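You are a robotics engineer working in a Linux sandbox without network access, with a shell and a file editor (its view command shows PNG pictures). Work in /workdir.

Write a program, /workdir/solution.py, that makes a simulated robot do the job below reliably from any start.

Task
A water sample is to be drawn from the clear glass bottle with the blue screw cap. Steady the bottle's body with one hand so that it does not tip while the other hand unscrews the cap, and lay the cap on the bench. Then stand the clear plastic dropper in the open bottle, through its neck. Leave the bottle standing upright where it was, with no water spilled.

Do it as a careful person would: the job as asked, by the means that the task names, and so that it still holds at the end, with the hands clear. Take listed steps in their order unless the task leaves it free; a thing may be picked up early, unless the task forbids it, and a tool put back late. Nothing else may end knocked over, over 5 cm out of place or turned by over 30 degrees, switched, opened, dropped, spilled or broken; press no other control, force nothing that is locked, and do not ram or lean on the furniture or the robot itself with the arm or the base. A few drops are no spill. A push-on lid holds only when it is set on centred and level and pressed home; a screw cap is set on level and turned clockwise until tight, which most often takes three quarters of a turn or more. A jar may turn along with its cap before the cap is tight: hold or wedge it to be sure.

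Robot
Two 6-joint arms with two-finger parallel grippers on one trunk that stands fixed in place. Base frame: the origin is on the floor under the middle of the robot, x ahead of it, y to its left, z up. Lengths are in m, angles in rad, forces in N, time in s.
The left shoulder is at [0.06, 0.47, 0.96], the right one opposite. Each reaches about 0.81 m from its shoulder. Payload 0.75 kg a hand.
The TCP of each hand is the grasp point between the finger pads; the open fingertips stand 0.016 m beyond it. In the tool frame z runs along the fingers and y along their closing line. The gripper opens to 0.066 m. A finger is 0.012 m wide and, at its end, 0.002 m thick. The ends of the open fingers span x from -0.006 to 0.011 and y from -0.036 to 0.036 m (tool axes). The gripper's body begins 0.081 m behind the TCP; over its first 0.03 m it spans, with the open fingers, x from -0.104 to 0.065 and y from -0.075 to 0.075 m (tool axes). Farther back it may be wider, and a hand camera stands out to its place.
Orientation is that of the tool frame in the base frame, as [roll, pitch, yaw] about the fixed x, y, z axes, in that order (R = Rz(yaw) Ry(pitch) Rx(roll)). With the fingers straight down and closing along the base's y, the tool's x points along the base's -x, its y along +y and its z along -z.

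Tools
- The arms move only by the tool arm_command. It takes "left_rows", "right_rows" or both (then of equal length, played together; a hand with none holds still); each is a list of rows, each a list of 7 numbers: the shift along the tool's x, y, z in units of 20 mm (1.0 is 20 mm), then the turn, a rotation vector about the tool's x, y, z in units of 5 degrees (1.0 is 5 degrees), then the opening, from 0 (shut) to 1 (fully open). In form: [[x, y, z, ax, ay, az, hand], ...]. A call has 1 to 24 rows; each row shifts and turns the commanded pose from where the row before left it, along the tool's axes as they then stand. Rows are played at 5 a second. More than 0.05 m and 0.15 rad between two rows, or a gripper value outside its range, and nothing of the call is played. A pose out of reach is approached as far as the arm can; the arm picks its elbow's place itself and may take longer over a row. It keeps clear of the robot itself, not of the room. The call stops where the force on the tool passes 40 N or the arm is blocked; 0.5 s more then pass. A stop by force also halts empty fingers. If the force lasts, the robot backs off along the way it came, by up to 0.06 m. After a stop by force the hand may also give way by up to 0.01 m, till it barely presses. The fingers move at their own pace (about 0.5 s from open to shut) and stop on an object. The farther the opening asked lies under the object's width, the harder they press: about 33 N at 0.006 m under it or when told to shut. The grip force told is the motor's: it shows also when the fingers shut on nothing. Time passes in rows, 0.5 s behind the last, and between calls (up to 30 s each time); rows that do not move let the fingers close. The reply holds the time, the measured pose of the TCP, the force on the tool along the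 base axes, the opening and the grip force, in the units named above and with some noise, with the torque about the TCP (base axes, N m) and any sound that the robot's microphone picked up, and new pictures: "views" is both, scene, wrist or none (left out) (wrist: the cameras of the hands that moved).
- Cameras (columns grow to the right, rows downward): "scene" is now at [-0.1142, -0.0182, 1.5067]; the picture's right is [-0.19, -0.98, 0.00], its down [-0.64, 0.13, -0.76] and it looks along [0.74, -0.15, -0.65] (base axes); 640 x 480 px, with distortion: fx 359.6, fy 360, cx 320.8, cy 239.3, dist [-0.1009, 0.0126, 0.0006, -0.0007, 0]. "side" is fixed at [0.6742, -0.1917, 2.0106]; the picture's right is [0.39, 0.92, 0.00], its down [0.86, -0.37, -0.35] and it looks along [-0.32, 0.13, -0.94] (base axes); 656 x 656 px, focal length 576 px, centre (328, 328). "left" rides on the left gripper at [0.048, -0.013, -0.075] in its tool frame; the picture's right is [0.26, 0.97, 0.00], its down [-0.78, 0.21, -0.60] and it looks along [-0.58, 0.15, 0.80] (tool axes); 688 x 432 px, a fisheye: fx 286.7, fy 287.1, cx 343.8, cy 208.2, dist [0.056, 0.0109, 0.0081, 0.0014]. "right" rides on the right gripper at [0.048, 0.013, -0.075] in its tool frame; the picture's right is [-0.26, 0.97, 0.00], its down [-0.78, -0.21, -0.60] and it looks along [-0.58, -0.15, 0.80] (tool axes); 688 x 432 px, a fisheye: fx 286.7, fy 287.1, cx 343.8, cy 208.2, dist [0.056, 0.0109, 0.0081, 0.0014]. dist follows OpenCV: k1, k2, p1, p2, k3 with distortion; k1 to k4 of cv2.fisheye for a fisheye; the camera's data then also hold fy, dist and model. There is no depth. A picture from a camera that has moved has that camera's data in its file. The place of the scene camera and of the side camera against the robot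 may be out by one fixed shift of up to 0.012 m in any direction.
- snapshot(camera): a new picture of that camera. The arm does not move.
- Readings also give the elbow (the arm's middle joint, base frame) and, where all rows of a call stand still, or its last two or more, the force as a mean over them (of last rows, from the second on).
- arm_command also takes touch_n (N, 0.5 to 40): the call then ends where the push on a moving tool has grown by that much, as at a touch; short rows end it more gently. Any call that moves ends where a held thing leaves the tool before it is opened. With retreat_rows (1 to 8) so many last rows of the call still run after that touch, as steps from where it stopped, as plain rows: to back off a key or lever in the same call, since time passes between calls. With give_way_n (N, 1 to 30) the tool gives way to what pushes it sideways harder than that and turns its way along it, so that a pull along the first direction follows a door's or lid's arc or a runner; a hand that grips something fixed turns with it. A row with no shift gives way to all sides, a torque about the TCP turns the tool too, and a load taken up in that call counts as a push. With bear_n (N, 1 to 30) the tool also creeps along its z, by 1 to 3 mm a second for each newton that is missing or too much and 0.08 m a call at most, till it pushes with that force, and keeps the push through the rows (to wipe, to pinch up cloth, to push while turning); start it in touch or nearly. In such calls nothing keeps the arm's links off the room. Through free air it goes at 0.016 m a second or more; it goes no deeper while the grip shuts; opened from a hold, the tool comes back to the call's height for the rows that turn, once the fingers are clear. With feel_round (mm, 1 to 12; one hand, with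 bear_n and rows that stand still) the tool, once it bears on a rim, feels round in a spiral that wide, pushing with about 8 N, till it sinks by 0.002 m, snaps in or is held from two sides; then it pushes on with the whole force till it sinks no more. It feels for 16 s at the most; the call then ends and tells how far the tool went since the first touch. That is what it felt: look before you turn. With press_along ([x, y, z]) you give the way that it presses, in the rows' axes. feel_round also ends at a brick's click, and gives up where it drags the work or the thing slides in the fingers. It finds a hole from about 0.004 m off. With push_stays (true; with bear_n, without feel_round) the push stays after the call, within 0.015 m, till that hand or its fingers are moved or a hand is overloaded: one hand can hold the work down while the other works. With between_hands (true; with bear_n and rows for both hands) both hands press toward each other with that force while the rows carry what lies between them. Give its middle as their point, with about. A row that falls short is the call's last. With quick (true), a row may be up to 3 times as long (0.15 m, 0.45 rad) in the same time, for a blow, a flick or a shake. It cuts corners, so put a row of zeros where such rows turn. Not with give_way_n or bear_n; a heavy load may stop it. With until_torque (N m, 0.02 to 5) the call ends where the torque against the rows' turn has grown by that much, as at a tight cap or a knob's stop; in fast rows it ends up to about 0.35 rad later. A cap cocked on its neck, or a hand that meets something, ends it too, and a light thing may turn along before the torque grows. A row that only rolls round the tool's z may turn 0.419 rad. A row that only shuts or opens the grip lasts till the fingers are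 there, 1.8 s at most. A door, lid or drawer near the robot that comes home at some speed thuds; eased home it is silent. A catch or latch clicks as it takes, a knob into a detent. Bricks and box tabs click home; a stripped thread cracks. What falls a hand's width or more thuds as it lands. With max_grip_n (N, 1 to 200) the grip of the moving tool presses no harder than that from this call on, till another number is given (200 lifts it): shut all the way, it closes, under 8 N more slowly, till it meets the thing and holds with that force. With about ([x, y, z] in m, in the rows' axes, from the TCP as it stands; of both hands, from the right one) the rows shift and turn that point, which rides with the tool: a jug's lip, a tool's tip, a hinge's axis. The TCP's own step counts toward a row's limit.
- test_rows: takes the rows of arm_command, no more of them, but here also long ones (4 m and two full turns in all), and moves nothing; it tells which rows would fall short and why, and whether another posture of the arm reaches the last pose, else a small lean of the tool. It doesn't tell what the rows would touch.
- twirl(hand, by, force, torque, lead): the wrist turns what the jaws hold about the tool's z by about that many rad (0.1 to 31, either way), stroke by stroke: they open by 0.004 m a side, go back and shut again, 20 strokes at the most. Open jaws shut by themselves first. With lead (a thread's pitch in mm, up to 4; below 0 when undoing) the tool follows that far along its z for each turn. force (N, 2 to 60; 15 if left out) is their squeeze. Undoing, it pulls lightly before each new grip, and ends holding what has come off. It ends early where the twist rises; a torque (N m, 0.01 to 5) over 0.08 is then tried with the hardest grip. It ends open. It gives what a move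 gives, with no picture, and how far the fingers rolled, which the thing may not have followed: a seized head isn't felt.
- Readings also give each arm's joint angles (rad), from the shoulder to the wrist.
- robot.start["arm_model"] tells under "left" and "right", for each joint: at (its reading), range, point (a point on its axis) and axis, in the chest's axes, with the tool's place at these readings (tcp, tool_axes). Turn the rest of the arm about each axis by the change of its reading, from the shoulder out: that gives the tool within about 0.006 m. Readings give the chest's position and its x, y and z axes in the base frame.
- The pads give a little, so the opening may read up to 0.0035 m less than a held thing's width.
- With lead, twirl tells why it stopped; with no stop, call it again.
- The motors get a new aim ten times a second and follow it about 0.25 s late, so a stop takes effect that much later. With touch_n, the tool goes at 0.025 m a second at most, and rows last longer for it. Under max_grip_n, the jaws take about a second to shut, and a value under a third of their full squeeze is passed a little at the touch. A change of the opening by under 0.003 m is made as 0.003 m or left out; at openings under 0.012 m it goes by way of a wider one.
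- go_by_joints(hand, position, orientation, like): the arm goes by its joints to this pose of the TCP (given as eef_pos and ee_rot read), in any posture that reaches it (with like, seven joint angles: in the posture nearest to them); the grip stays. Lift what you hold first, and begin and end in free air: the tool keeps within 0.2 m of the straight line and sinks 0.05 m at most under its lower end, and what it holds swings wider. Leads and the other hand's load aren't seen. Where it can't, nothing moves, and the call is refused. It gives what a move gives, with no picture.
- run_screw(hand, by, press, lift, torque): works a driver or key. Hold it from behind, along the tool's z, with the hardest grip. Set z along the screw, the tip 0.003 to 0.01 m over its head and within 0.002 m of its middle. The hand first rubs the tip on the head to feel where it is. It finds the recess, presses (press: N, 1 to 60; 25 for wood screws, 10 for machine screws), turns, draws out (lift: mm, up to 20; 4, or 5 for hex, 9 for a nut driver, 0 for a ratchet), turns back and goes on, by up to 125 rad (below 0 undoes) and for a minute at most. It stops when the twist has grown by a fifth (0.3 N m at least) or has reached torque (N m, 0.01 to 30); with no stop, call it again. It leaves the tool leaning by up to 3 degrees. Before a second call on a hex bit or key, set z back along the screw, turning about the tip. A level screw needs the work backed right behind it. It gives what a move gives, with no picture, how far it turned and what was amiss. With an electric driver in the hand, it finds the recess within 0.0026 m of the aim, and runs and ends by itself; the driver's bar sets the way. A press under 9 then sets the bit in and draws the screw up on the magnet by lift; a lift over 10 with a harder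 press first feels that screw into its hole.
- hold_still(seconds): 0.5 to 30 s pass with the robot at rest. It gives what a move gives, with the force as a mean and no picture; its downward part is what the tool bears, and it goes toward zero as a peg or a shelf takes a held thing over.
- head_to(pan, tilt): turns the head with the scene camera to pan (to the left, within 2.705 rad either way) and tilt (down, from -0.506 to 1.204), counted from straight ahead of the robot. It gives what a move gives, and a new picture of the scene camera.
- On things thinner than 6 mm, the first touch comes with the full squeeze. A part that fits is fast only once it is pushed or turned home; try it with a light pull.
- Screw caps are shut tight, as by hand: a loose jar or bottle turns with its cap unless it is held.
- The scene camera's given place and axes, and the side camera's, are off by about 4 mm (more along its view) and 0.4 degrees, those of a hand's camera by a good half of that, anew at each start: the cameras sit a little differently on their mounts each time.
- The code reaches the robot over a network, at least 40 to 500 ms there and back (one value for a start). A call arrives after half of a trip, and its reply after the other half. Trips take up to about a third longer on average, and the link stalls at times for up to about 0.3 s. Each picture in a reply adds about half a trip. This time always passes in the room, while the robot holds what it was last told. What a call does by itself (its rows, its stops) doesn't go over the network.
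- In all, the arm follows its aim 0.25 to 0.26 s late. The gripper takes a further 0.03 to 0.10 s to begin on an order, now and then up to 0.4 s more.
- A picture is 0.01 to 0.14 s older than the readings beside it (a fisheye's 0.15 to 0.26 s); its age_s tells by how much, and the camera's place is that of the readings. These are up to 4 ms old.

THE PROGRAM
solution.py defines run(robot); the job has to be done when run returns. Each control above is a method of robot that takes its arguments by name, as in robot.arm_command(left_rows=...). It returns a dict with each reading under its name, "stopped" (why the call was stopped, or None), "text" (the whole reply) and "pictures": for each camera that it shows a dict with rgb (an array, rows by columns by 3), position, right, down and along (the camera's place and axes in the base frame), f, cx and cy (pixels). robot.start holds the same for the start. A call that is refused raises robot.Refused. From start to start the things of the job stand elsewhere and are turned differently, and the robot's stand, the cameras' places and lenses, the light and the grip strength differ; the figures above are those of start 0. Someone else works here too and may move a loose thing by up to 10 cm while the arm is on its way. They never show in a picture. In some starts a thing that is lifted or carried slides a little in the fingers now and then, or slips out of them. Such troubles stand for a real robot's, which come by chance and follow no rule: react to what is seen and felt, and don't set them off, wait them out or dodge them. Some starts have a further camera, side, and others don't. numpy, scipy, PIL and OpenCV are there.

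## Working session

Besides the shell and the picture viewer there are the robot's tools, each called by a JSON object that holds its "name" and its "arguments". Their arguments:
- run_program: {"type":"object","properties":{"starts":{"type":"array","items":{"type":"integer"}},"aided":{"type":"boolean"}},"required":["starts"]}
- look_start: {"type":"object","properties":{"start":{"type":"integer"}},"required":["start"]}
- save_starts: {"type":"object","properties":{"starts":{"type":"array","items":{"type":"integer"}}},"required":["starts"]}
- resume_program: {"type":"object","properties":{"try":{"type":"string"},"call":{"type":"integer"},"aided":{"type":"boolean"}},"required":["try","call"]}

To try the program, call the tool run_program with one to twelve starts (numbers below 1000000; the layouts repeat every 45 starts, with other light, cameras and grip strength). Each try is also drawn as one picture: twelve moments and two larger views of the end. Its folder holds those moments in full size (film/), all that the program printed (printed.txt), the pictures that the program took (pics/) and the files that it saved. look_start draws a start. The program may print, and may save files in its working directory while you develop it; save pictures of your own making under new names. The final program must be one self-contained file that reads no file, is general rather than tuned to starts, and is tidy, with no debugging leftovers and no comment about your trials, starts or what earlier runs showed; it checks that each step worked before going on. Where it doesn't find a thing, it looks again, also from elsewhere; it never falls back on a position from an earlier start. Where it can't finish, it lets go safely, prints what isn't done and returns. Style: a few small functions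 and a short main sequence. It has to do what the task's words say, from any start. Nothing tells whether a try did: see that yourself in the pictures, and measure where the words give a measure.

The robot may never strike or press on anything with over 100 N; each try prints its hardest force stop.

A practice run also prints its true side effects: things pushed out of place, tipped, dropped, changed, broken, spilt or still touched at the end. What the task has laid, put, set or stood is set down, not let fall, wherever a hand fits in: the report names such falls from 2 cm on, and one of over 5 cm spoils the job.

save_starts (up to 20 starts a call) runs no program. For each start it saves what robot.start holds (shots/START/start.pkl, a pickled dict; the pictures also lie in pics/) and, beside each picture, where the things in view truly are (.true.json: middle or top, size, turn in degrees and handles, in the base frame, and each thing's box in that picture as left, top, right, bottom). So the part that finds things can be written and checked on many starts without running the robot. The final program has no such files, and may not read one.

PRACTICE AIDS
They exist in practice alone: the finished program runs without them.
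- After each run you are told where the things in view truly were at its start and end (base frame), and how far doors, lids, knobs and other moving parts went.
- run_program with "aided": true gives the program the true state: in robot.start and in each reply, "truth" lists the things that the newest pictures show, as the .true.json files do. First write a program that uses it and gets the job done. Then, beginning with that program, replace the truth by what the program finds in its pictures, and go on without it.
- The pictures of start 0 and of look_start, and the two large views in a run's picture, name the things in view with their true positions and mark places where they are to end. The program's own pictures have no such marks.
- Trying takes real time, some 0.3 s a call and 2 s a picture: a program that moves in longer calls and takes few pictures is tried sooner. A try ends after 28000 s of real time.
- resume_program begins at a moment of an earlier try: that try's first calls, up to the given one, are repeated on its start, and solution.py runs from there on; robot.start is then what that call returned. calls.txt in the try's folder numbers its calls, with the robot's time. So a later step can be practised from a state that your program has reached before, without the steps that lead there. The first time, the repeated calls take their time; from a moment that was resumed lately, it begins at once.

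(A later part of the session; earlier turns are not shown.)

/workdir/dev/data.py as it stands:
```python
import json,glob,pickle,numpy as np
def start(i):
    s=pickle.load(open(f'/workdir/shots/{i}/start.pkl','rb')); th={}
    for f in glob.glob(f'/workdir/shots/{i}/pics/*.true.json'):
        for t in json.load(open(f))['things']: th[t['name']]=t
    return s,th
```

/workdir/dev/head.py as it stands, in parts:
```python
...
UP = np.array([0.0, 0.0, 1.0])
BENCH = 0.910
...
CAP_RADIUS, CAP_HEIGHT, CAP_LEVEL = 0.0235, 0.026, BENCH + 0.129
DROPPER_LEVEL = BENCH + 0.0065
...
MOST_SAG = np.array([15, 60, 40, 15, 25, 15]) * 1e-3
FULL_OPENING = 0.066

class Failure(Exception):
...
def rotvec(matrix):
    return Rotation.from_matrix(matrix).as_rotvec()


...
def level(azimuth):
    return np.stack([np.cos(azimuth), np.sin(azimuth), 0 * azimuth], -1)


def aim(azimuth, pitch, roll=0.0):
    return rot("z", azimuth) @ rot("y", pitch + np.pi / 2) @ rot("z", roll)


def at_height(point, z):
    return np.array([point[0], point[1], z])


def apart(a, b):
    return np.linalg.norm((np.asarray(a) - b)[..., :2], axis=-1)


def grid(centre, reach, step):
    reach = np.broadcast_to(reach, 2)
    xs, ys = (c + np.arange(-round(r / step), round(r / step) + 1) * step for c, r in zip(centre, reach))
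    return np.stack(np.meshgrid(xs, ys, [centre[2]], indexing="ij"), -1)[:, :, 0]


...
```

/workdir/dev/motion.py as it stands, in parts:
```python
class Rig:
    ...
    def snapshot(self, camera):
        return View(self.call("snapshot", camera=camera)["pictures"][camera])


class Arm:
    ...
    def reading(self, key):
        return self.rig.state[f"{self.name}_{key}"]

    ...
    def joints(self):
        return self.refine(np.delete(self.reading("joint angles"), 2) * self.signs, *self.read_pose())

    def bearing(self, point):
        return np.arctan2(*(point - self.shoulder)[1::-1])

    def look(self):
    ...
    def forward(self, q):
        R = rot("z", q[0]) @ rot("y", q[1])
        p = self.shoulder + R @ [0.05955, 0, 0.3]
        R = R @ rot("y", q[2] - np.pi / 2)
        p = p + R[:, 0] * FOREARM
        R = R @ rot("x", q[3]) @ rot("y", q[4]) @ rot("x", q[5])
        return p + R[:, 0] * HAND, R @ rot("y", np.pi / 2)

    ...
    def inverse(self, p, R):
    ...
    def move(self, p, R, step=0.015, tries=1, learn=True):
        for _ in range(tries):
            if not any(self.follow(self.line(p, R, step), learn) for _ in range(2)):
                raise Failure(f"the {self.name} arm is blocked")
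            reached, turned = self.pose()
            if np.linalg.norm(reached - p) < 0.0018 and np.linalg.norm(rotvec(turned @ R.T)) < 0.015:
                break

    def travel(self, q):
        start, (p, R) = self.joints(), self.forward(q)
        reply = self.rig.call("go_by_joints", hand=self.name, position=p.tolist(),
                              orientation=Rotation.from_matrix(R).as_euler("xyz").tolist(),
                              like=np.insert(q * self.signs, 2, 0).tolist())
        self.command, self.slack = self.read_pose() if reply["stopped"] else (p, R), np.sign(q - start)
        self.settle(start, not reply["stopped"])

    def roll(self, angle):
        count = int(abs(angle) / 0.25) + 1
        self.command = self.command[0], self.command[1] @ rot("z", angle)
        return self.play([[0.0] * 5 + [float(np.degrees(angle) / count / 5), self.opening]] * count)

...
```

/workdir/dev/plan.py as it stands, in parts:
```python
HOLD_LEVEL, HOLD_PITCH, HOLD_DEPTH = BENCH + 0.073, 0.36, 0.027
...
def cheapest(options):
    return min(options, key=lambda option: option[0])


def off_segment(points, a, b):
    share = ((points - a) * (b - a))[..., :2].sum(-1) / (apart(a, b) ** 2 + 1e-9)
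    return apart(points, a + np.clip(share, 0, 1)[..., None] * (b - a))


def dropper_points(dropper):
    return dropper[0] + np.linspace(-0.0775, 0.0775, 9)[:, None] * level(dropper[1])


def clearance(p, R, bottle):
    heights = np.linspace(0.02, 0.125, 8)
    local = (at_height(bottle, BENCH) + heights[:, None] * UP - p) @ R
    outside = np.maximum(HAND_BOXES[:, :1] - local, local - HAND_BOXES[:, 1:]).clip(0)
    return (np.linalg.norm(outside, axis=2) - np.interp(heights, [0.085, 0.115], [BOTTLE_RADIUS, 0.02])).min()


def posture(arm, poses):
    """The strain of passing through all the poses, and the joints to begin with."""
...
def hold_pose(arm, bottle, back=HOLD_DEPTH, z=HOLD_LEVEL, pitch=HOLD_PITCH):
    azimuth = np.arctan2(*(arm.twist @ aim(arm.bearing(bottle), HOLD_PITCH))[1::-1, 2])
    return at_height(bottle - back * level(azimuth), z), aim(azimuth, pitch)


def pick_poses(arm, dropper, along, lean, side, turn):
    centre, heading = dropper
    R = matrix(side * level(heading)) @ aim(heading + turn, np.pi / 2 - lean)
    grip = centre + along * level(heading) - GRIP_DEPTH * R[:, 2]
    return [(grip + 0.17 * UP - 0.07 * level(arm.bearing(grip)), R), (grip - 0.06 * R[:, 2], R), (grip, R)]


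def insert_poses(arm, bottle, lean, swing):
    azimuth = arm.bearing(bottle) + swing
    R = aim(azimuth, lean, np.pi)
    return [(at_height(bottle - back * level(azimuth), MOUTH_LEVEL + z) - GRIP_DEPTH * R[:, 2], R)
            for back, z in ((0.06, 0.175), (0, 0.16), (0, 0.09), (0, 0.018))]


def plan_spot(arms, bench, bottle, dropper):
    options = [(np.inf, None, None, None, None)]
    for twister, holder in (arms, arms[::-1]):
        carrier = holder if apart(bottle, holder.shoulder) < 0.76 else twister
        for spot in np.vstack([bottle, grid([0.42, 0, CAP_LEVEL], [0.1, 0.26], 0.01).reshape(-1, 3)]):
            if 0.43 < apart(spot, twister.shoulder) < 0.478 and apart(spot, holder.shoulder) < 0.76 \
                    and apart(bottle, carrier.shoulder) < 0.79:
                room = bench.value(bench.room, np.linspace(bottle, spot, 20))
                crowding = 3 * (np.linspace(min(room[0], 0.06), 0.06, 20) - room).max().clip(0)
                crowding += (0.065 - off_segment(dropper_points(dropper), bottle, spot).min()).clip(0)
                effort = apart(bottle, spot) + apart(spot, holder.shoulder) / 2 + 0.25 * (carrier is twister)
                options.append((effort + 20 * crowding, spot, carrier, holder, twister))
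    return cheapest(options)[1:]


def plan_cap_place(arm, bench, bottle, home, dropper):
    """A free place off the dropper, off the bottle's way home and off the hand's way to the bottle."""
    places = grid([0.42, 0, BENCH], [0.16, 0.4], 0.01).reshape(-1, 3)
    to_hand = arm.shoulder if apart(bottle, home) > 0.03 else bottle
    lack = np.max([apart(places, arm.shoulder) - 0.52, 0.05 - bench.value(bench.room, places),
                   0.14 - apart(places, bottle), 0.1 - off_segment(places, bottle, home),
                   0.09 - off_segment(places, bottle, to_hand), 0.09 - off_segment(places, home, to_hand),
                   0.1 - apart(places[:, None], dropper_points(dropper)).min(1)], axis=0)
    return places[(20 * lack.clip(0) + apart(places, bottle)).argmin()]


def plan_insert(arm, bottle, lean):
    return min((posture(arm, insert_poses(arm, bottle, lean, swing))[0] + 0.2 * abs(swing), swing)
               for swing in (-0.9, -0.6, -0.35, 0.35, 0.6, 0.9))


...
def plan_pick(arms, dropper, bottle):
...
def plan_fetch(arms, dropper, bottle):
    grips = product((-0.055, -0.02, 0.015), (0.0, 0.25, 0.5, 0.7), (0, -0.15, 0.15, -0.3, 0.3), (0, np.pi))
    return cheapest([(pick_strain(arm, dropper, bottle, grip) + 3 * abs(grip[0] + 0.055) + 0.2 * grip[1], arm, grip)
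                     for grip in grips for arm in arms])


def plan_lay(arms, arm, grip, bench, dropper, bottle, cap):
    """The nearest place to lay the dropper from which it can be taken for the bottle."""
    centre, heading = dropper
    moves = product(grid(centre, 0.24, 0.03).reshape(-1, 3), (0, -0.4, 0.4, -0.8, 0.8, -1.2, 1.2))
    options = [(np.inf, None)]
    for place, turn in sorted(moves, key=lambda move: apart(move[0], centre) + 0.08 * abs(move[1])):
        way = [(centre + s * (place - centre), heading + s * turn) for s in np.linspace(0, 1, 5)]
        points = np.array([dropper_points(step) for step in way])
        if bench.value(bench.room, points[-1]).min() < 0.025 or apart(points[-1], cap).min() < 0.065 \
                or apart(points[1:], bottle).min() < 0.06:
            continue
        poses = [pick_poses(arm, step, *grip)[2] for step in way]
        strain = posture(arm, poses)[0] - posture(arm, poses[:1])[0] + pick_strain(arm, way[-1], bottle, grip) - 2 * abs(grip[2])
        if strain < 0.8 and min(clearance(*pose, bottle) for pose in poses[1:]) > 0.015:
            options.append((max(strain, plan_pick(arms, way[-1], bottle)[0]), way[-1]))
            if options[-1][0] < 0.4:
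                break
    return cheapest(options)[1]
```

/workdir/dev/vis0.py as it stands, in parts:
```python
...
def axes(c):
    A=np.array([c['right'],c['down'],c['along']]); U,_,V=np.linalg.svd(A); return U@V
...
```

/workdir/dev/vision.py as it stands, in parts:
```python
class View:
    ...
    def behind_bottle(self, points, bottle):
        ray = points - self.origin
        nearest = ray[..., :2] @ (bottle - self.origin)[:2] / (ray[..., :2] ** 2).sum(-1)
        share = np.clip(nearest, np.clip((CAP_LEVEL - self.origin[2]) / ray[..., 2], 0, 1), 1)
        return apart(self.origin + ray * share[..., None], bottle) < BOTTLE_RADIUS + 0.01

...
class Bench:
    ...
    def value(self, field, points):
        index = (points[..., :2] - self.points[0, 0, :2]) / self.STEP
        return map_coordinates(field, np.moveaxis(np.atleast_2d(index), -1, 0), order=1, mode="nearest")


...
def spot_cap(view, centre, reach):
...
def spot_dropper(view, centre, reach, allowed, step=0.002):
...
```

View /workdir/v/a.jpg

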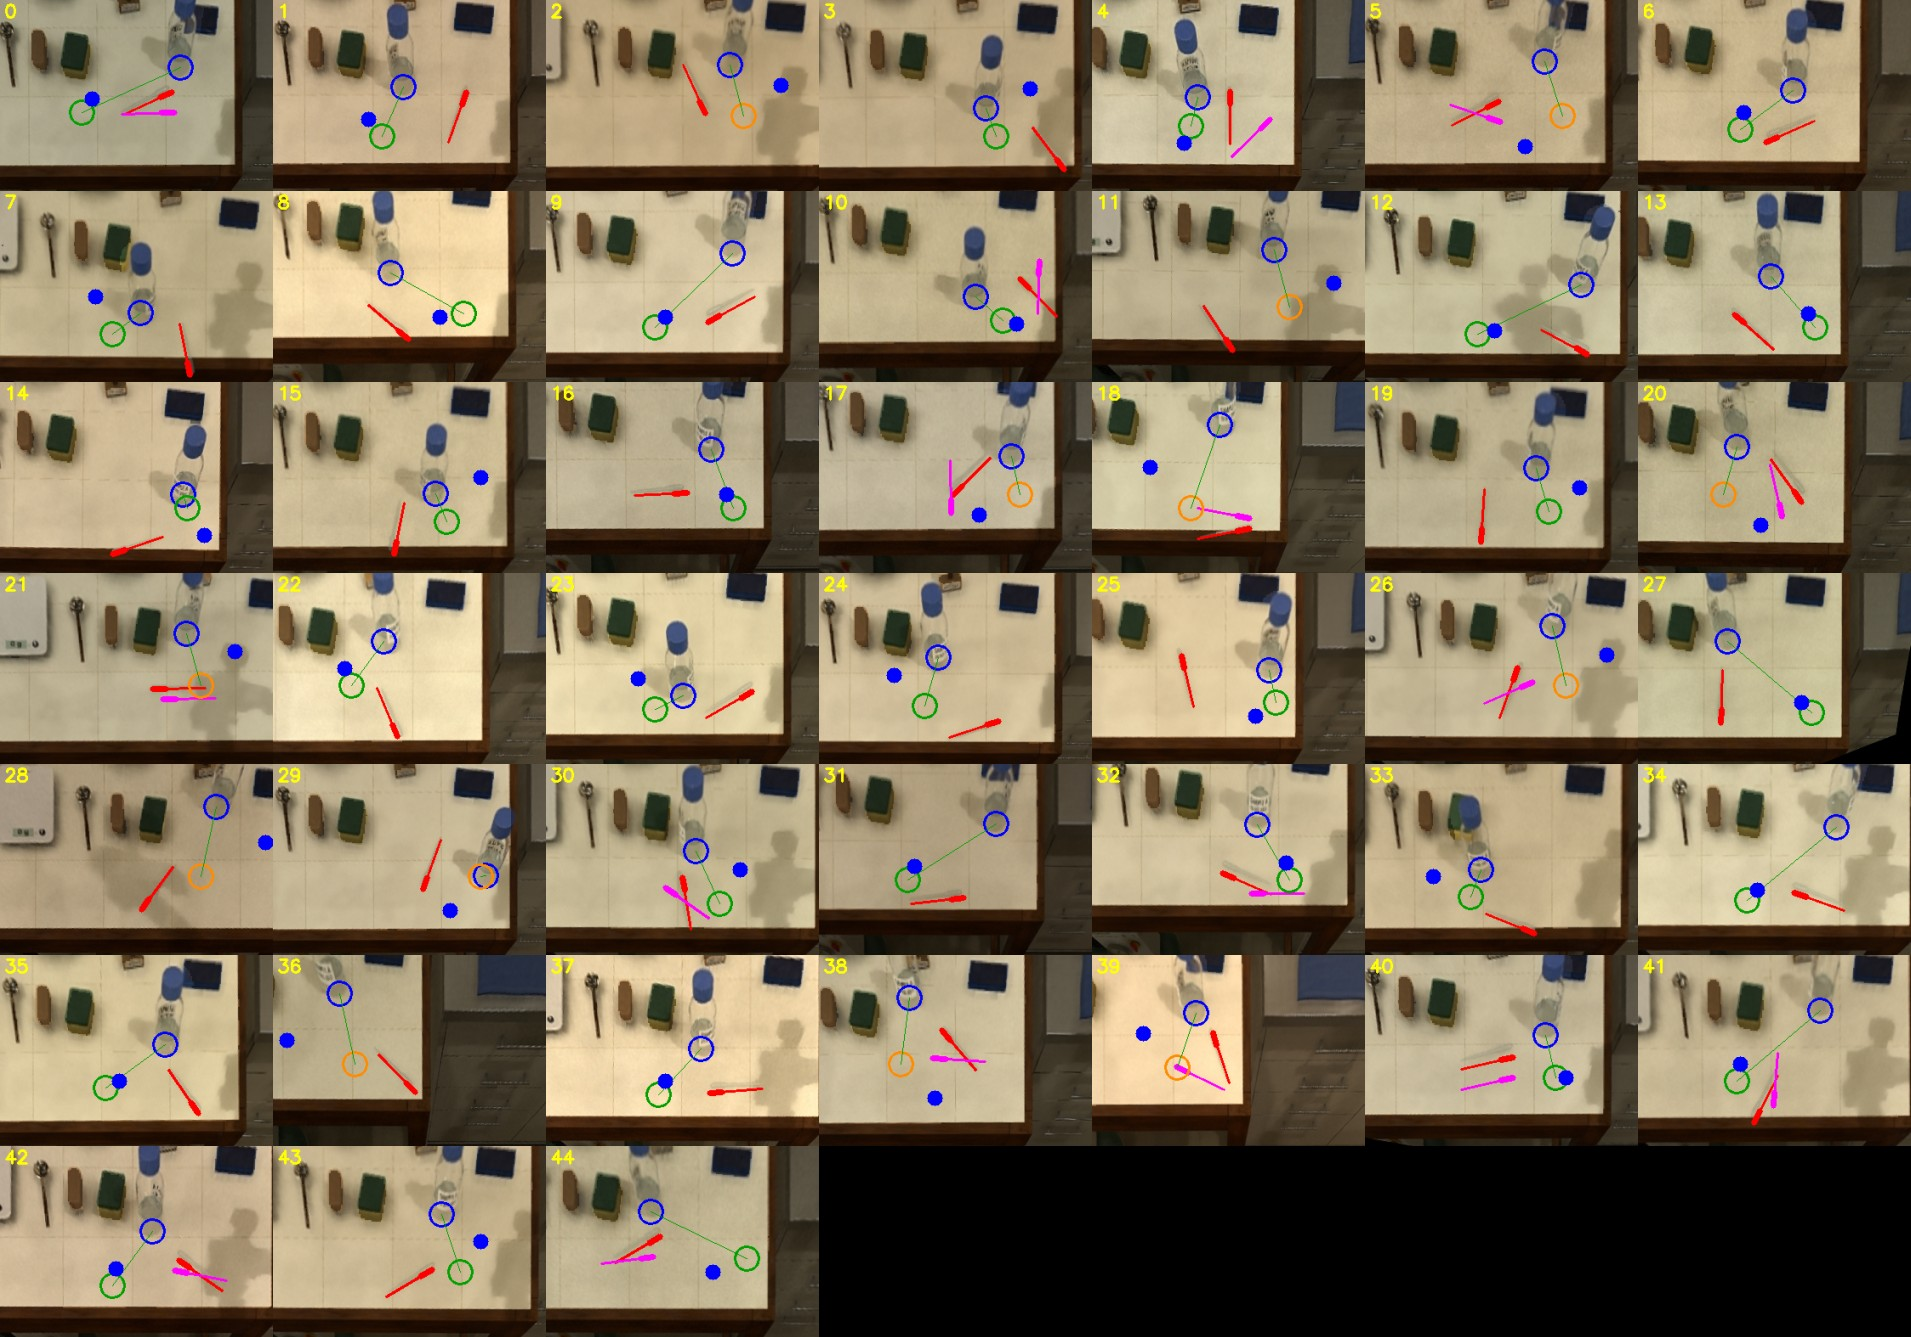

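```bash
cd /workdir/dev; python3 - <<'E'
s=open('plan.py').read()
a=s.index("def plan_spot"); b=s.index("def plan_cap_place")
s=s[:a]+'''def plan_spot(arms, bench, bottle, dropper):
    options = [(np.inf, None, None, None, None)]
    spots = np.vstack([bottle, grid([0.42, 0, CAP_LEVEL], [0.1, 0.26], 0.01).reshape(-1, 3)])
    for (twister, holder), spot in product((arms, arms[::-1]), spots):
        carrier = holder if apart(bottle, holder.shoulder) < 0.76 else twister
        stretch = max(apart(spot, twister.shoulder) - 0.478, apart(spot, holder.shoulder) - 0.76,
                      apart(bottle, carrier.shoulder) - 0.76)
        if stretch < 0.025 and apart(spot, twister.shoulder) > 0.43:
            room = bench.value(bench.room, np.linspace(bottle, spot, 20))
            crowding = 3 * (np.linspace(min(room[0], 0.06), 0.06, 20) - room).max().clip(0)
            crowding += (0.065 - off_segment(dropper_points(dropper), bottle, spot).min()).clip(0)
            effort = apart(bottle, spot) + apart(spot, holder.shoulder) / 2 + 0.25 * (carrier is twister)
            options.append((effort + 20 * (crowding + max(stretch, 0)), spot, carrier, holder, twister))
    return cheapest(options)[1:]


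'''+s[b:]
s=s.replace("(0, -0.4, 0.4, -0.8, 0.8, -1.2, 1.2))","np.arange(-2, 2.1, 0.4))")
s=s.replace("np.linspace(0, 1, 5)]\n        points","np.linspace(0, 1, 6)]\n        points")
open('plan.py','w').write(s)
E
cat > t11.py <<'E'
import time
exec(''.join(open(f).read() for f in 'head.py vision.py motion.py plan.py'.split()))
from data import *
class Rb: pass
np.set_printoptions(precision=2,suppress=True,linewidth=200)
for i in range(45):
    s,th=start(i); rb=Rb(); rb.start=s; rig=Rig(rb); arms=[Arm(rig,'left'),Arm(rig,'right')]
    v=View(s['pictures']['scene']); d=th['dropper']; B=spot_cap(v,np.array([0.52,0,CAP_LEVEL]),[0.24,0.36]); b=Bench(v,B)
    D=(at_height(d['centre'],DROPPER_LEVEL),np.radians(d['yaw'])); t=time.time()
    B=at_height(th['lab bottle']['centre'],CAP_LEVEL)
    spot,K,H,T=plan_spot(arms,b,B,D); cap=plan_cap_place(T,b,B if K is H else spot,B,D)
    dd=off_segment(dropper_points(D),B,spot).min()
    c,a,g=plan_pick(arms,D,B)
    if c>0.8:
        c,a,g=plan_fetch(arms,D,B); D=plan_lay(arms,a,g,b,D,B,cap); c,a,g=plan_pick(arms,D,B)
    q0=posture(a,pick_poses(a,D,*g))[1]; q1=posture(a,insert_poses(a,B,g[1],plan_insert(a,B,g[1])[1]))[1]
    tips=[];tc=[]
    for q in np.linspace(q0,q1,30):
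        p,R=a.forward(q); tips.append(p+R@[-0.1415*np.cos(g[1]),0,0.0095+0.1415*np.sin(g[1])]); tc.append(clearance(p,R,B))
    tips=np.array(tips); gap=np.maximum(apart(tips,B)-0.03,tips[:,2]-1.046)
    print(i,np.round(spot[:2],2),'%.3f'%dd,'c %.2f'%c,'tipz %.3f gap %.3f hand %.3f'%(tips[:,2].min(),gap.min(),min(tc)),q0,q1,'t %.1f'%(time.time()-t))
E
python3 t11.py
```

```text
0 [0.44 0.18] 0.057 c 0.23 tipz 1.043 gap 0.034 hand 0.095 [ 0.69  0.22  1.2   0.28  1.5  -0.9 ] [ 0.85  0.1   1.33 -0.86  0.75 -2.22] t 0.4
1 [0.35 0.09] 0.178 c 0.53 tipz 1.080 gap 0.034 hand 0.093 [ 0.66  0.39  0.9   0.    1.85 -2.13] [ 1.07  0.25  1.36  1.5  -0.57  1.66] t 0.1
2 [ 0.42 -0.16] 0.107 c 0.22 tipz 1.070 gap 0.034 hand 0.111 [ 0.91  0.29  1.1  -0.16  1.44  0.49] [ 0.83  0.1   1.33 -0.86  0.75 -2.22] t 0.1
3 [ 0.36 -0.1 ] 0.109 c 0.36 tipz 1.080 gap 0.034 hand 0.146 [ 0.7  -0.49  1.92 -0.    1.72  0.05] [ 1.11 -0.14  1.86  1.38 -0.66  1.81] t 0.1
4 [0.39 0.13] 0.095 c 0.55 tipz 1.032 gap 0.032 hand 0.146 [ 0.84  0.3   1.04  0.    1.8  -1.5 ] [ 1.15  0.39  1.17 -1.54  0.55 -1.61] t 1.7
5 [ 0.42 -0.16] 0.164 c 0.37 tipz 1.062 gap 0.034 hand 0.114 [ 0.93  0.45  0.85  0.11  1.51 -0.3 ] [ 0.83  0.16  1.26 -0.83  0.75 -2.25] t 0.4
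6 [0.38 0.12] 0.075 c 0.23 tipz 1.066 gap 0.034 hand 0.122 [-0.98  0.22  1.18 -0.03  1.58  0.17] [-1.08  0.23  1.28  1.18  0.61  1.93] t 0.1
7 [0.35 0.09] 0.119 c 0.24 tipz 1.036 gap 0.034 hand 0.136 [ 1.31 -0.3   1.8  -0.31  1.48  1.12] [ 0.7  -0.    1.46  0.89  0.75  2.17] t 0.1
8 [ 0.4  -0.14] 0.116 c 0.33 tipz 1.080 gap 0.034 hand 0.071 [-1.01  0.34  0.98  0.    1.82 -1.88] [-0.45  0.03  1.66  1.39 -0.62  1.79] t 0.1
9 [0.35 0.09] 0.088 c 0.34 tipz 1.080 gap 0.034 hand 0.077 [ 0.9   0.33  1.   -0.    1.81  1.96] [ 0.34  0.07  1.61 -1.41 -0.61 -1.77] t 0.1
10 [ 0.38 -0.12] 0.121 c 0.35 tipz 1.021 gap 0.029 hand 0.124 [ 0.51  0.37  0.95  0.17  1.86 -1.75] [ 1.1  -0.05  1.64 -1.31  0.63 -1.77] t 0.3
11 [ 0.42 -0.16] 0.209 c 0.22 tipz 1.069 gap 0.034 hand 0.138 [ 1.19  0.19  1.25 -0.2   1.41  0.6 ] [ 0.81  0.17  1.25 -0.83  0.76 -2.25] t 0.1
12 [0.34 0.09] 0.068 c 0.25 tipz 1.070 gap 0.029 hand 0.147 [ 0.79 -0.41  1.87  0.05  1.52 -0.29] [ 0.18 -0.32  1.92  1.34  0.72  1.73] t 0.1
13 [ 0.35 -0.09] 0.123 c 0.24 tipz 1.014 gap 0.034 hand 0.105 [-0.63  0.17  1.28 -0.35  1.72  1.62] [-1.    0.14  1.29  0.84  0.75  2.24] t 0.1
14 [ 0.39 -0.13] 0.111 c 0.35 tipz 1.080 gap 0.034 hand 0.146 [-1.1   0.05  1.39 -0.    1.7   0.14] [-0.8   0.32  1.27  1.54 -0.56  1.61] t 0.1
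15 [ 0.35 -0.09] 0.098 c 0.23 tipz 1.071 gap 0.033 hand 0.141 [-1.26 -0.04  1.54  0.31  1.47 -1.07] [-1.17  0.2   1.2   0.82  0.76  2.27] t 0.1
16 [ 0.39 -0.13] 0.112 c 0.60 tipz 1.072 gap 0.031 hand 0.103 [ 0.87  0.44  0.87  0.13  1.47 -0.77] [0.46 0.2  1.2  0.82 0.76 2.27] t 0.1
17 [ 0.43 -0.17] 0.063 c 0.36 tipz 1.040 gap -0.004 hand 0.112 [ 1.17  0.46  0.88 -0.47  1.57  1.1 ] [0.36 0.04 1.3  0.63 0.93 2.42] t 1.5
18 [0.39 0.13] 0.092 c 2.14 tipz 1.073 gap 0.034 hand 0.124 [-1.03  0.51  0.72  0.02  1.68 -0.8 ] [-0.83  0.43  0.98  1.04  0.63  2.1 ] t 1.0
19 [ 0.38 -0.12] 0.163 c 0.50 tipz 1.054 gap 0.033 hand 0.146 [-1.01  0.12  1.3   0.    1.72 -0.94] [-0.69  0.38  1.18 -1.55  0.55 -1.6 ] t 0.1
20 [0.43 0.17] 0.106 c 0.32 tipz 1.069 gap 0.034 hand 0.135 [-1.18  0.42  0.96  0.51  1.66 -1.34] [-0.8   0.15  1.15  0.6   0.95  2.46] t 0.8
21 [ 0.47 -0.19] 0.048 c 0.34 tipz 1.029 gap 0.034 hand 0.142 [ 0.88  0.34  0.99 -0.    1.82  2.43] [ 0.83  0.08  1.6   1.41 -0.6   1.77] t 0.3
22 [0.43 0.19] 0.065 c 0.24 tipz 1.071 gap 0.034 hand 0.137 [-1.23  0.13  1.32  0.35  1.69 -1.58] [-0.87  0.13  1.3   0.85  0.75  2.23] t 0.1
23 [0.35 0.09] 0.095 c 0.24 tipz 1.016 gap 0.034 hand 0.117 [ 0.52  0.07  1.41  0.35  1.66 -1.54] [ 1.21  0.02  1.44 -0.89  0.75 -2.18] t 0.1
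24 [0.37 0.11] 0.116 c 0.35 tipz 1.055 gap 0.034 hand 0.146 [ 0.96  0.1   1.32  0.    1.72 -0.92] [ 1.08  0.36  1.21 -1.57  0.55 -1.57] t 0.1
25 [ 0.38 -0.12] 0.241 c 0.68 tipz 1.080 gap 0.034 hand 0.123 [-0.57  0.36  0.97 -0.11  1.71  2.32] [-0.74  0.36  1.21 -1.56  0.55 -1.58] t 0.1
26 [ 0.43 -0.17] 0.127 c 0.24 tipz 1.072 gap 0.031 hand 0.120 [ 0.69  0.4   0.94  0.34  1.7  -1.24] [0.34 0.19 1.21 0.82 0.76 2.27] t 0.5
27 [ 0.35 -0.09] 0.074 c 0.24 tipz 1.041 gap 0.034 hand 0.137 [-1.   -0.24  1.75  0.29  1.43 -0.97] [-0.31  0.01  1.45 -0.89  0.75 -2.18] t 0.1
28 [ 0.44 -0.18] 0.093 c 0.54 tipz 1.074 gap 0.034 hand 0.139 [ 1.19  0.38  0.97 -0.38  1.73  1.79] [ 0.64  0.14  1.29 -0.84  0.75 -2.24] t 0.1
29 [ 0.43 -0.19] 0.146 c 0.37 tipz 1.077 gap 0.032 hand 0.097 [ 1.12  0.42  0.95 -0.52  1.69  1.39] [ 0.96 -0.36  1.71 -0.73  0.99 -2.3 ] t 0.1
30 [ 0.35 -0.09] 0.066 c 0.25 tipz 1.030 gap 0.033 hand 0.102 [-0.82  0.34  1.   -0.17  1.77  1.33] [-1.05  0.21  1.31  1.19  0.61  1.92] t 0.2
31 [0.42 0.16] 0.070 c 0.23 tipz 1.048 gap 0.033 hand 0.121 [ 0.9   0.31  1.07  0.24  1.51 -0.76] [ 0.83  0.19  1.21 -0.82  0.76 -2.26] t 0.1
32 [ 0.42 -0.16] 0.068 c 0.34 tipz 1.080 gap 0.034 hand 0.090 [ 0.91  0.35  0.97 -0.    1.82  2.48] [ 0.44  0.2   1.44 -1.46 -0.58 -1.7 ] t 0.5
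33 [0.37 0.11] 0.066 c 0.23 tipz 1.067 gap 0.034 hand 0.142 [ 1.09 -0.03  1.49  0.02  1.51 -0.1 ] [ 1.17  0.26  1.23 -1.16  0.61 -1.96] t 0.1
34 [0.36 0.1 ] 0.069 c 0.54 tipz 1.028 gap 0.034 hand 0.142 [ 0.92  0.38  0.92 -0.    1.84  2.84] [ 0.8   0.    1.69  1.39 -0.62  1.79] t 0.1
35 [0.37 0.11] 0.066 c 0.22 tipz 1.070 gap 0.034 hand 0.146 [ 0.99 -0.32  1.82 -0.14  1.31  0.41] [ 0.99  0.03  1.43 -0.88  0.75 -2.18] t 0.1
36 [0.44 0.18] 0.073 c 0.55 tipz 1.021 gap 0.029 hand 0.141 [-1.07  0.38  0.94  0.21  1.72 -1.81] [-0.16  0.13  1.42 -1.24  0.61 -1.86] t 0.1
37 [0.35 0.09] 0.105 c 0.33 tipz 1.028 gap 0.034 hand 0.124 [ 0.93  0.25  1.12 -0.    1.77  2.43] [ 1.05  0.03  1.67  1.39 -0.62  1.79] t 0.1
38 [0.44 0.18] 0.105 c 0.36 tipz 1.071 gap 0.031 hand 0.129 [-0.67  0.32  1.06 -0.28  1.56  0.93] [-0.29  0.24  1.14 -0.8   0.77 -2.3 ] t 0.5
39 [0.43 0.17] 0.066 c 0.24 tipz 1.071 gap 0.033 hand 0.129 [-0.53  0.14  1.32 -0.35  1.65  1.46] [-0.37  0.17  1.24 -0.83  0.76 -2.26] t 0.6
40 [ 0.4  -0.14] 0.107 c 0.24 tipz 1.046 gap 0.034 hand 0.090 [ 0.83  0.4   0.94  0.29  1.6  -0.93] [ 0.91  0.    1.46 -0.89  0.75 -2.17] t 0.4
41 [0.39 0.13] 0.065 c 0.24 tipz 1.033 gap 0.031 hand 0.130 [ 1.2   0.41  0.92 -0.34  1.7   1.21] [0.37 0.19 1.21 0.82 0.76 2.27] t 0.3
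42 [0.35 0.09] 0.114 c 0.34 tipz 1.025 gap 0.033 hand 0.126 [ 0.83  0.24  1.13 -0.    1.77  2.61] [ 1.02  0.11  1.57  1.42 -0.6   1.76] t 0.2
43 [ 0.39 -0.13] 0.077 c 0.24 tipz 1.029 gap 0.034 hand 0.100 [ 0.78  0.36  1.    0.34  1.69 -1.28] [ 0.89  0.17  1.24 -0.83  0.76 -2.26] t 0.1
44 [ 0.43 -0.17] 0.054 c 0.34 tipz 1.080 gap 0.034 hand 0.075 [-0.76  0.32  1.01  0.    1.81 -2.45] [-0.37  0.07  1.61  1.41 -0.61  1.77] t 0.4
```

```bash
cd /workdir/dev; cat > job.py <<'E'
class Job:
    def __init__(self, robot):
        self.rig = Rig(robot)
        self.arms = [Arm(self.rig, "left"), Arm(self.rig, "right")]
        self.bench = self.bottle = self.home = self.cap = self.keeper = None
        self.capped = True

    def head_views(self):
        yield self.rig.snapshot("scene")
        for pan, tilt in ((0.35, 0.8), (-0.35, 0.8), (0.0, 0.72)):
            yield View(self.rig.call("head_to", pan=pan, tilt=tilt)["pictures"]["scene"])

    def find_bottle(self):
        for view in self.head_views():
            bottle = (spot_cap if self.capped else spot_bottle)(view, np.array([0.52, 0, CAP_LEVEL]), [0.24, 0.36])
            if bottle is not None:
                self.bottle, self.bench = bottle, self.bench or Bench(view, bottle)
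                return
        raise Failure("the bottle is not in sight")

    def dropper_in(self, view, centre, reach):
        return spot_dropper(view, centre, reach, lambda points: self.bench.value(self.bench.bare, points)
                            & ~view.behind_bottle(points, self.bottle))

    def find_dropper(self):
        for view in self.head_views():
            dropper = self.dropper_in(view, np.array([0.45, 0, DROPPER_LEVEL]), [0.2, 0.36])
            if dropper is not None:
                return dropper
        raise Failure("the dropper is not in sight")

    def sight_bottle(self, arm, reach):
        view = arm.look()
        spot, fit = (spot_cap, fit_cap) if self.capped else (spot_bottle, fit_bottle)
        found = spot(view, self.bottle, reach)
        found = None if found is None else fit(view, found)
        if found is None or abs(found[2] - CAP_LEVEL) > 0.03:
            raise Failure("the bottle is not where it was seen")
        arm.shift[2] += CAP_LEVEL - found[2]
        self.bottle = at_height(found, CAP_LEVEL)

    def take_bottle(self, arm):
        if self.keeper is arm:
            return
        self.leave_bottle()
        arm.grip(FULL_OPENING)
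        arm.reach(*hold_pose(arm, self.bottle, 0.17, 1.12, 0.8))
        self.sight_bottle(arm, 0.12)
        arm.move(*hold_pose(arm, self.bottle, 0.11, 1.04, 0.6), tries=2)
        self.sight_bottle(arm, 0.02)
        arm.move(*hold_pose(arm, self.bottle, 0.065), tries=3)
        self.sight_bottle(arm, 0.012)
        arm.move(*hold_pose(arm, self.bottle, 0.055), tries=3)
        self.keeper, self.home = arm, self.bottle if self.home is None else self.home
        for push in (0.008, 0.014, 0.02, 0.026):
            arm.move(*hold_pose(arm, self.bottle, HOLD_DEPTH - push), step=0.004, learn=False)
            if arm.grip(0.061) > 0.064 and arm.grip(0) > 0.063:
                return
            arm.grip(FULL_OPENING)
        raise Failure("the bottle is not in the hand")

    def held_bottle(self):
        p, R = self.keeper.pose()
        return at_height(p + HOLD_DEPTH * R[:, 2] / np.linalg.norm(R[:2, 2]), CAP_LEVEL)

    def slide_bottle(self, goal):
        self.keeper.move(*hold_pose(self.keeper, goal), step=0.006, learn=False)
        self.bottle = self.held_bottle()
        if self.keeper.reading("width") < 0.058:
            raise Failure("the bottle slipped from the hand")

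    def leave_bottle(self):
        if self.keeper is not None:
            arm, self.bottle, self.keeper = self.keeper, self.held_bottle(), None
            arm.grip(FULL_OPENING)
            arm.move(*hold_pose(arm, self.bottle, 0.065), step=0.006)
            arm.move(*hold_pose(arm, self.bottle, 0.12, 1.13, 0.7))
            arm.park()

    def centre_over_cap(self, arm, rolls):
        azimuth = arm.bearing(self.bottle)
        arm.reach(at_height(self.bottle - 0.07 * level(azimuth), 1.13), aim(azimuth, np.pi / 2))
        self.sight_bottle(arm, 0.05)
        seen = []
        for roll in rolls[::-1]:
            arm.move(at_height(self.bottle, 1.085), aim(azimuth, np.pi / 2, roll), step=0.025, tries=2)
            self.sight_bottle(arm, 0.02)
            seen.append(self.bottle)
        arm.move(at_height(np.mean(seen, 0), CAP_LEVEL + 0.007), aim(azimuth, np.pi / 2, rolls[0]), step=0.01, tries=3)

    def cap_lifts_off(self, arm):
        (p, R), held = arm.pose(), self.keeper.pose()[0]
        arm.move(p + 0.015 * UP, R, step=0.004, learn=False)
        if (arm.pose()[0] - p - self.keeper.pose()[0] + held)[2] > 0.009:
            return True
        arm.move(p, R, step=0.004, tries=3)
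        return False

    def unscrew(self, arm):
        middle = -1.2 * arm.side
        self.centre_over_cap(arm, [middle + STROKE / 2, middle - STROKE / 2])
        for stroke in range(12):
            if not 0.04 < arm.grip(0) < 0.052:
                raise Failure("the cap is not in the hand")
            arm.roll(-STROKE)
            if self.keeper.reading("width") < 0.058:
                raise Failure("the bottle slipped from the hand")
            if stroke >= 3 and self.cap_lifts_off(arm):
                self.capped = False
                p, R = arm.pose()
                arm.move(p + 0.03 * UP, R, step=0.006)
                arm.move(p + 0.05 * UP - 0.11 * level(arm.bearing(p)), aim(arm.bearing(p), np.pi / 2))
                return
            arm.grip(FULL_OPENING)
            arm.roll(STROKE)
        raise Failure("the cap does not come off")

    def lay_cap(self, arm, dropper):
        self.cap = plan_cap_place(arm, self.bench, self.bottle, self.home, dropper)
        R = aim(arm.bearing(self.cap), np.pi / 2)
        above = at_height(self.cap - 0.03 * level(arm.bearing(self.cap)), 1.1)
        arm.move(above, R, step=0.02)
        arm.move(at_height(self.cap, BENCH + 0.04), R, tries=2)
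        arm.move(at_height(self.cap, BENCH + 0.012), R, step=0.004, learn=False)
        arm.grip(FULL_OPENING)
        arm.move(at_height(self.cap, BENCH + 0.06), R, step=0.01)
        arm.move(above, R)
        arm.park()

    def pick_dropper(self, arm, dropper, grip):
        poses = pick_poses(arm, dropper, *grip)
        arm.travel(posture(arm, poses)[1])
        seen = self.dropper_in(arm.look(), dropper[0], 0.12)
        if seen is None or apart(seen[0], dropper[0]) > 0.04 or np.cos(seen[1] - dropper[1]) < 0.97:
            raise Failure("the dropper is not where it was seen")
        arm.move(*pick_poses(arm, seen, *grip)[1], tries=2)
        seen = self.dropper_in(arm.look(), seen[0], 0.02) or seen
        above, _, (p, R) = pick_poses(arm, seen, *grip)
        arm.grip(0.036)
        arm.move(p + 0.015 * UP, R, tries=3)
        arm.look()
        arm.move(p - 0.006 * UP, R, step=0.005, learn=False)
        arm.grip(0)
        arm.move(p + 0.04 * UP, R, step=0.008)
        arm.look()
        if arm.reading("width") < 0.003:
            raise Failure("the dropper is not in the hand")
        return seen

    def shift_dropper(self, dropper):
        _, arm, grip = plan_fetch(self.arms, dropper, self.bottle)
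        dropper = self.pick_dropper(arm, dropper, grip)
        place = plan_lay(self.arms, arm, grip, self.bench, dropper, self.bottle, self.cap) or dropper
        above, near, (p, R) = pick_poses(arm, place, *grip)
        arm.move(p + 0.04 * UP, R)
        arm.move(p - 0.003 * UP, R, step=0.005, learn=False)
        arm.grip(0.036)
        arm.move(*near, step=0.01)
        arm.move(*above)
        arm.grip(FULL_OPENING)
        arm.park()

    def stand_dropper(self):
        for _ in range(3):
            dropper = self.find_dropper()
            strain, arm, grip = plan_pick(self.arms, dropper, self.bottle)
            if strain < 1:
                break
            self.shift_dropper(dropper)
        dropper = self.pick_dropper(arm, dropper, grip)
        arm.move(*pick_poses(arm, dropper, *grip)[0])
        lean, swing = grip[1], plan_insert(arm, self.bottle, grip[1])[1]
        arm.travel(posture(arm, insert_poses(arm, self.bottle, lean, swing))[1] - [0, 0.2, 0, 0, 0, 0])
        for stage in (0, 1):
            arm.move(*insert_poses(arm, self.bottle, lean, swing)[stage], tries=3)
            self.sight_bottle(arm, 0.12 if stage == 0 else 0.02)
        poses = insert_poses(arm, self.bottle, lean, swing)
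        for pose in poses[1:]:
            arm.move(*pose, step=0.006, tries=2)
            arm.look()
        arm.grip(0.04)
        p, R = poses[-1]
        arm.move(p + 0.04 * UP - 0.03 * R[:, 2], R, step=0.008)
        arm.grip(FULL_OPENING)
        arm.look()
        arm.move(*poses[0])
        arm.look()
        arm.park()


def run(robot):
    job = Job(robot)
    job.find_bottle()
    dropper = job.find_dropper()
    spot, carrier, holder, twister = plan_spot(job.arms, job.bench, job.bottle, dropper)
    print(spot, carrier.name, holder.name)
    job.take_bottle(carrier)
    job.slide_bottle(spot)
    job.take_bottle(holder)
    job.unscrew(twister)
    if carrier is holder:
        job.slide_bottle(job.home)
    job.leave_bottle()
    job.lay_cap(twister, dropper)
    if carrier is twister:
        job.take_bottle(carrier)
        job.slide_bottle(job.home)
        job.leave_bottle()
    job.stand_dropper()
    job.rig.snapshot("scene")
E
python3 - <<'E'
s=open('motion.py').read()
s=s.replace('''    def roll(self''','''    def reach(self, p, R):
        options = self.inverse(p, R)
        if not options:
            raise Failure(f"the {self.name} arm does not reach that far")
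        self.travel(min(options, key=lambda q: abs(q[3])))

    def park(self):
        self.travel(PARKED)

    def roll(self''')
open('motion.py','w').write(s)
s=open('head.py').read()
s=s.replace("FULL_OPENING =","PARKED = np.array([0, -0.337, 1.585, 0, 1.9, 0])\nSTROKE = 2.2\nFULL_OPENING =")
open('head.py','w').write(s)
E
cat > dev_tail.py <<'E'


import pickle
np.set_printoptions(precision=3, suppress=True, linewidth=220)
LOG=[]; TRUE={}; VIEWS=[]
_call=Rig.call
def call(self,tool,**k):
    r=_call(self,tool,**k); LOG.append((tool,k,{a:b for a,b in r.items() if a!='pictures'}))
    for t in r.get('truth',[]) or []: TRUE[t['name']]=t
    if r.get('stopped'): print(f'[{len(LOG)}] STOP',tool,r['stopped'][:90])
    if 'sound' in r.get('text','') or 'heard' in r.get('text',''): print(f'[{len(LOG)}] SOUND',[l for l in r['text'].split('\n') if 'sound' in l or 'heard' in l])
    if tool in('snapshot','head_to'):
        VIEWS.append(dict(n=len(LOG),cam=k.get('camera','scene'),pic=list(r['pictures'].values())[0],truth={t['name']:t for t in r.get('truth',[]) or []},known=dict(TRUE)))
    return r
Rig.call=call
def note(a,tag='',p=None,R=None):
    p1,R1=a.pose(); e='' if p is None else 'err %s %s'%(np.round((p1-p)*1e3,1),np.round(np.degrees(rotvec(R1@R.T)),1))
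    print(f"[{len(LOG)}] {a.name[0]} {tag}",p1,e,'w',a.reading('width'),'F',np.round(a.reading('contact_force')).astype(int),'b',np.round(a.bias*1e3).astype(int),'t',a.rig.state['time'])
def wrap(cls,name,after):
    f=getattr(cls,name)
    def g(self,*a,**k):
        r=f(self,*a,**k); after(self,r,*a,**k); return r
    setattr(cls,name,g)
def tr(*names): return ' '.join(f"{n} {TRUE[n]['centre']} yaw {TRUE[n].get('yaw')} tilt {TRUE[n].get('tilt')};" for n in names if n in TRUE)
wrap(Arm,'move',lambda s,r,p,R,*a,**k:note(s,'mv',p,R))
wrap(Arm,'travel',lambda s,r,q:(note(s,'travel'),print('      dq',np.round((s.joints()-q)*1e3))))
wrap(Arm,'grip',lambda s,r,w:print(f'[{len(LOG)}]   {s.name[0]} grip {w:.3f} -> {r}'))
wrap(Arm,'look',lambda s,v:VIEWS[-1].update(origin=v.origin.copy(),axes=v.axes.copy(),pose=s.pose(),width=s.reading('width')))
wrap(Job,'sight_bottle',lambda s,r,arm,reach:print(f'[{len(LOG)}]   bottle',s.bottle,'shift %.1f'%(arm.shift[2]*1e3),'twist',np.round(np.degrees(rotvec(arm.twist)),1),tr('lab bottle')))
wrap(Job,'dropper_in',lambda s,r,*a:print(f'[{len(LOG)}]   dropper',r and (r[0],round(np.degrees(r[1]))),tr('dropper')))
_run=run
def run(robot):
    try: _run(robot)
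    finally: pickle.dump((LOG,VIEWS),open('log.pkl','wb'))
E
cat > aid.py <<'E'
def spot_bottle(view,centre,reach): return centre
def fit_bottle(view,centre): return centre
E
cat > build.sh <<'E'
cd /workdir/dev; cat head.py vision.py motion.py plan.py job.py "$@" > ../solution.py; python3 -c "import ast;ast.parse(open('../solution.py').read())"
E
sh build.sh aid.py dev_tail.py
```

```text
(no output)
```

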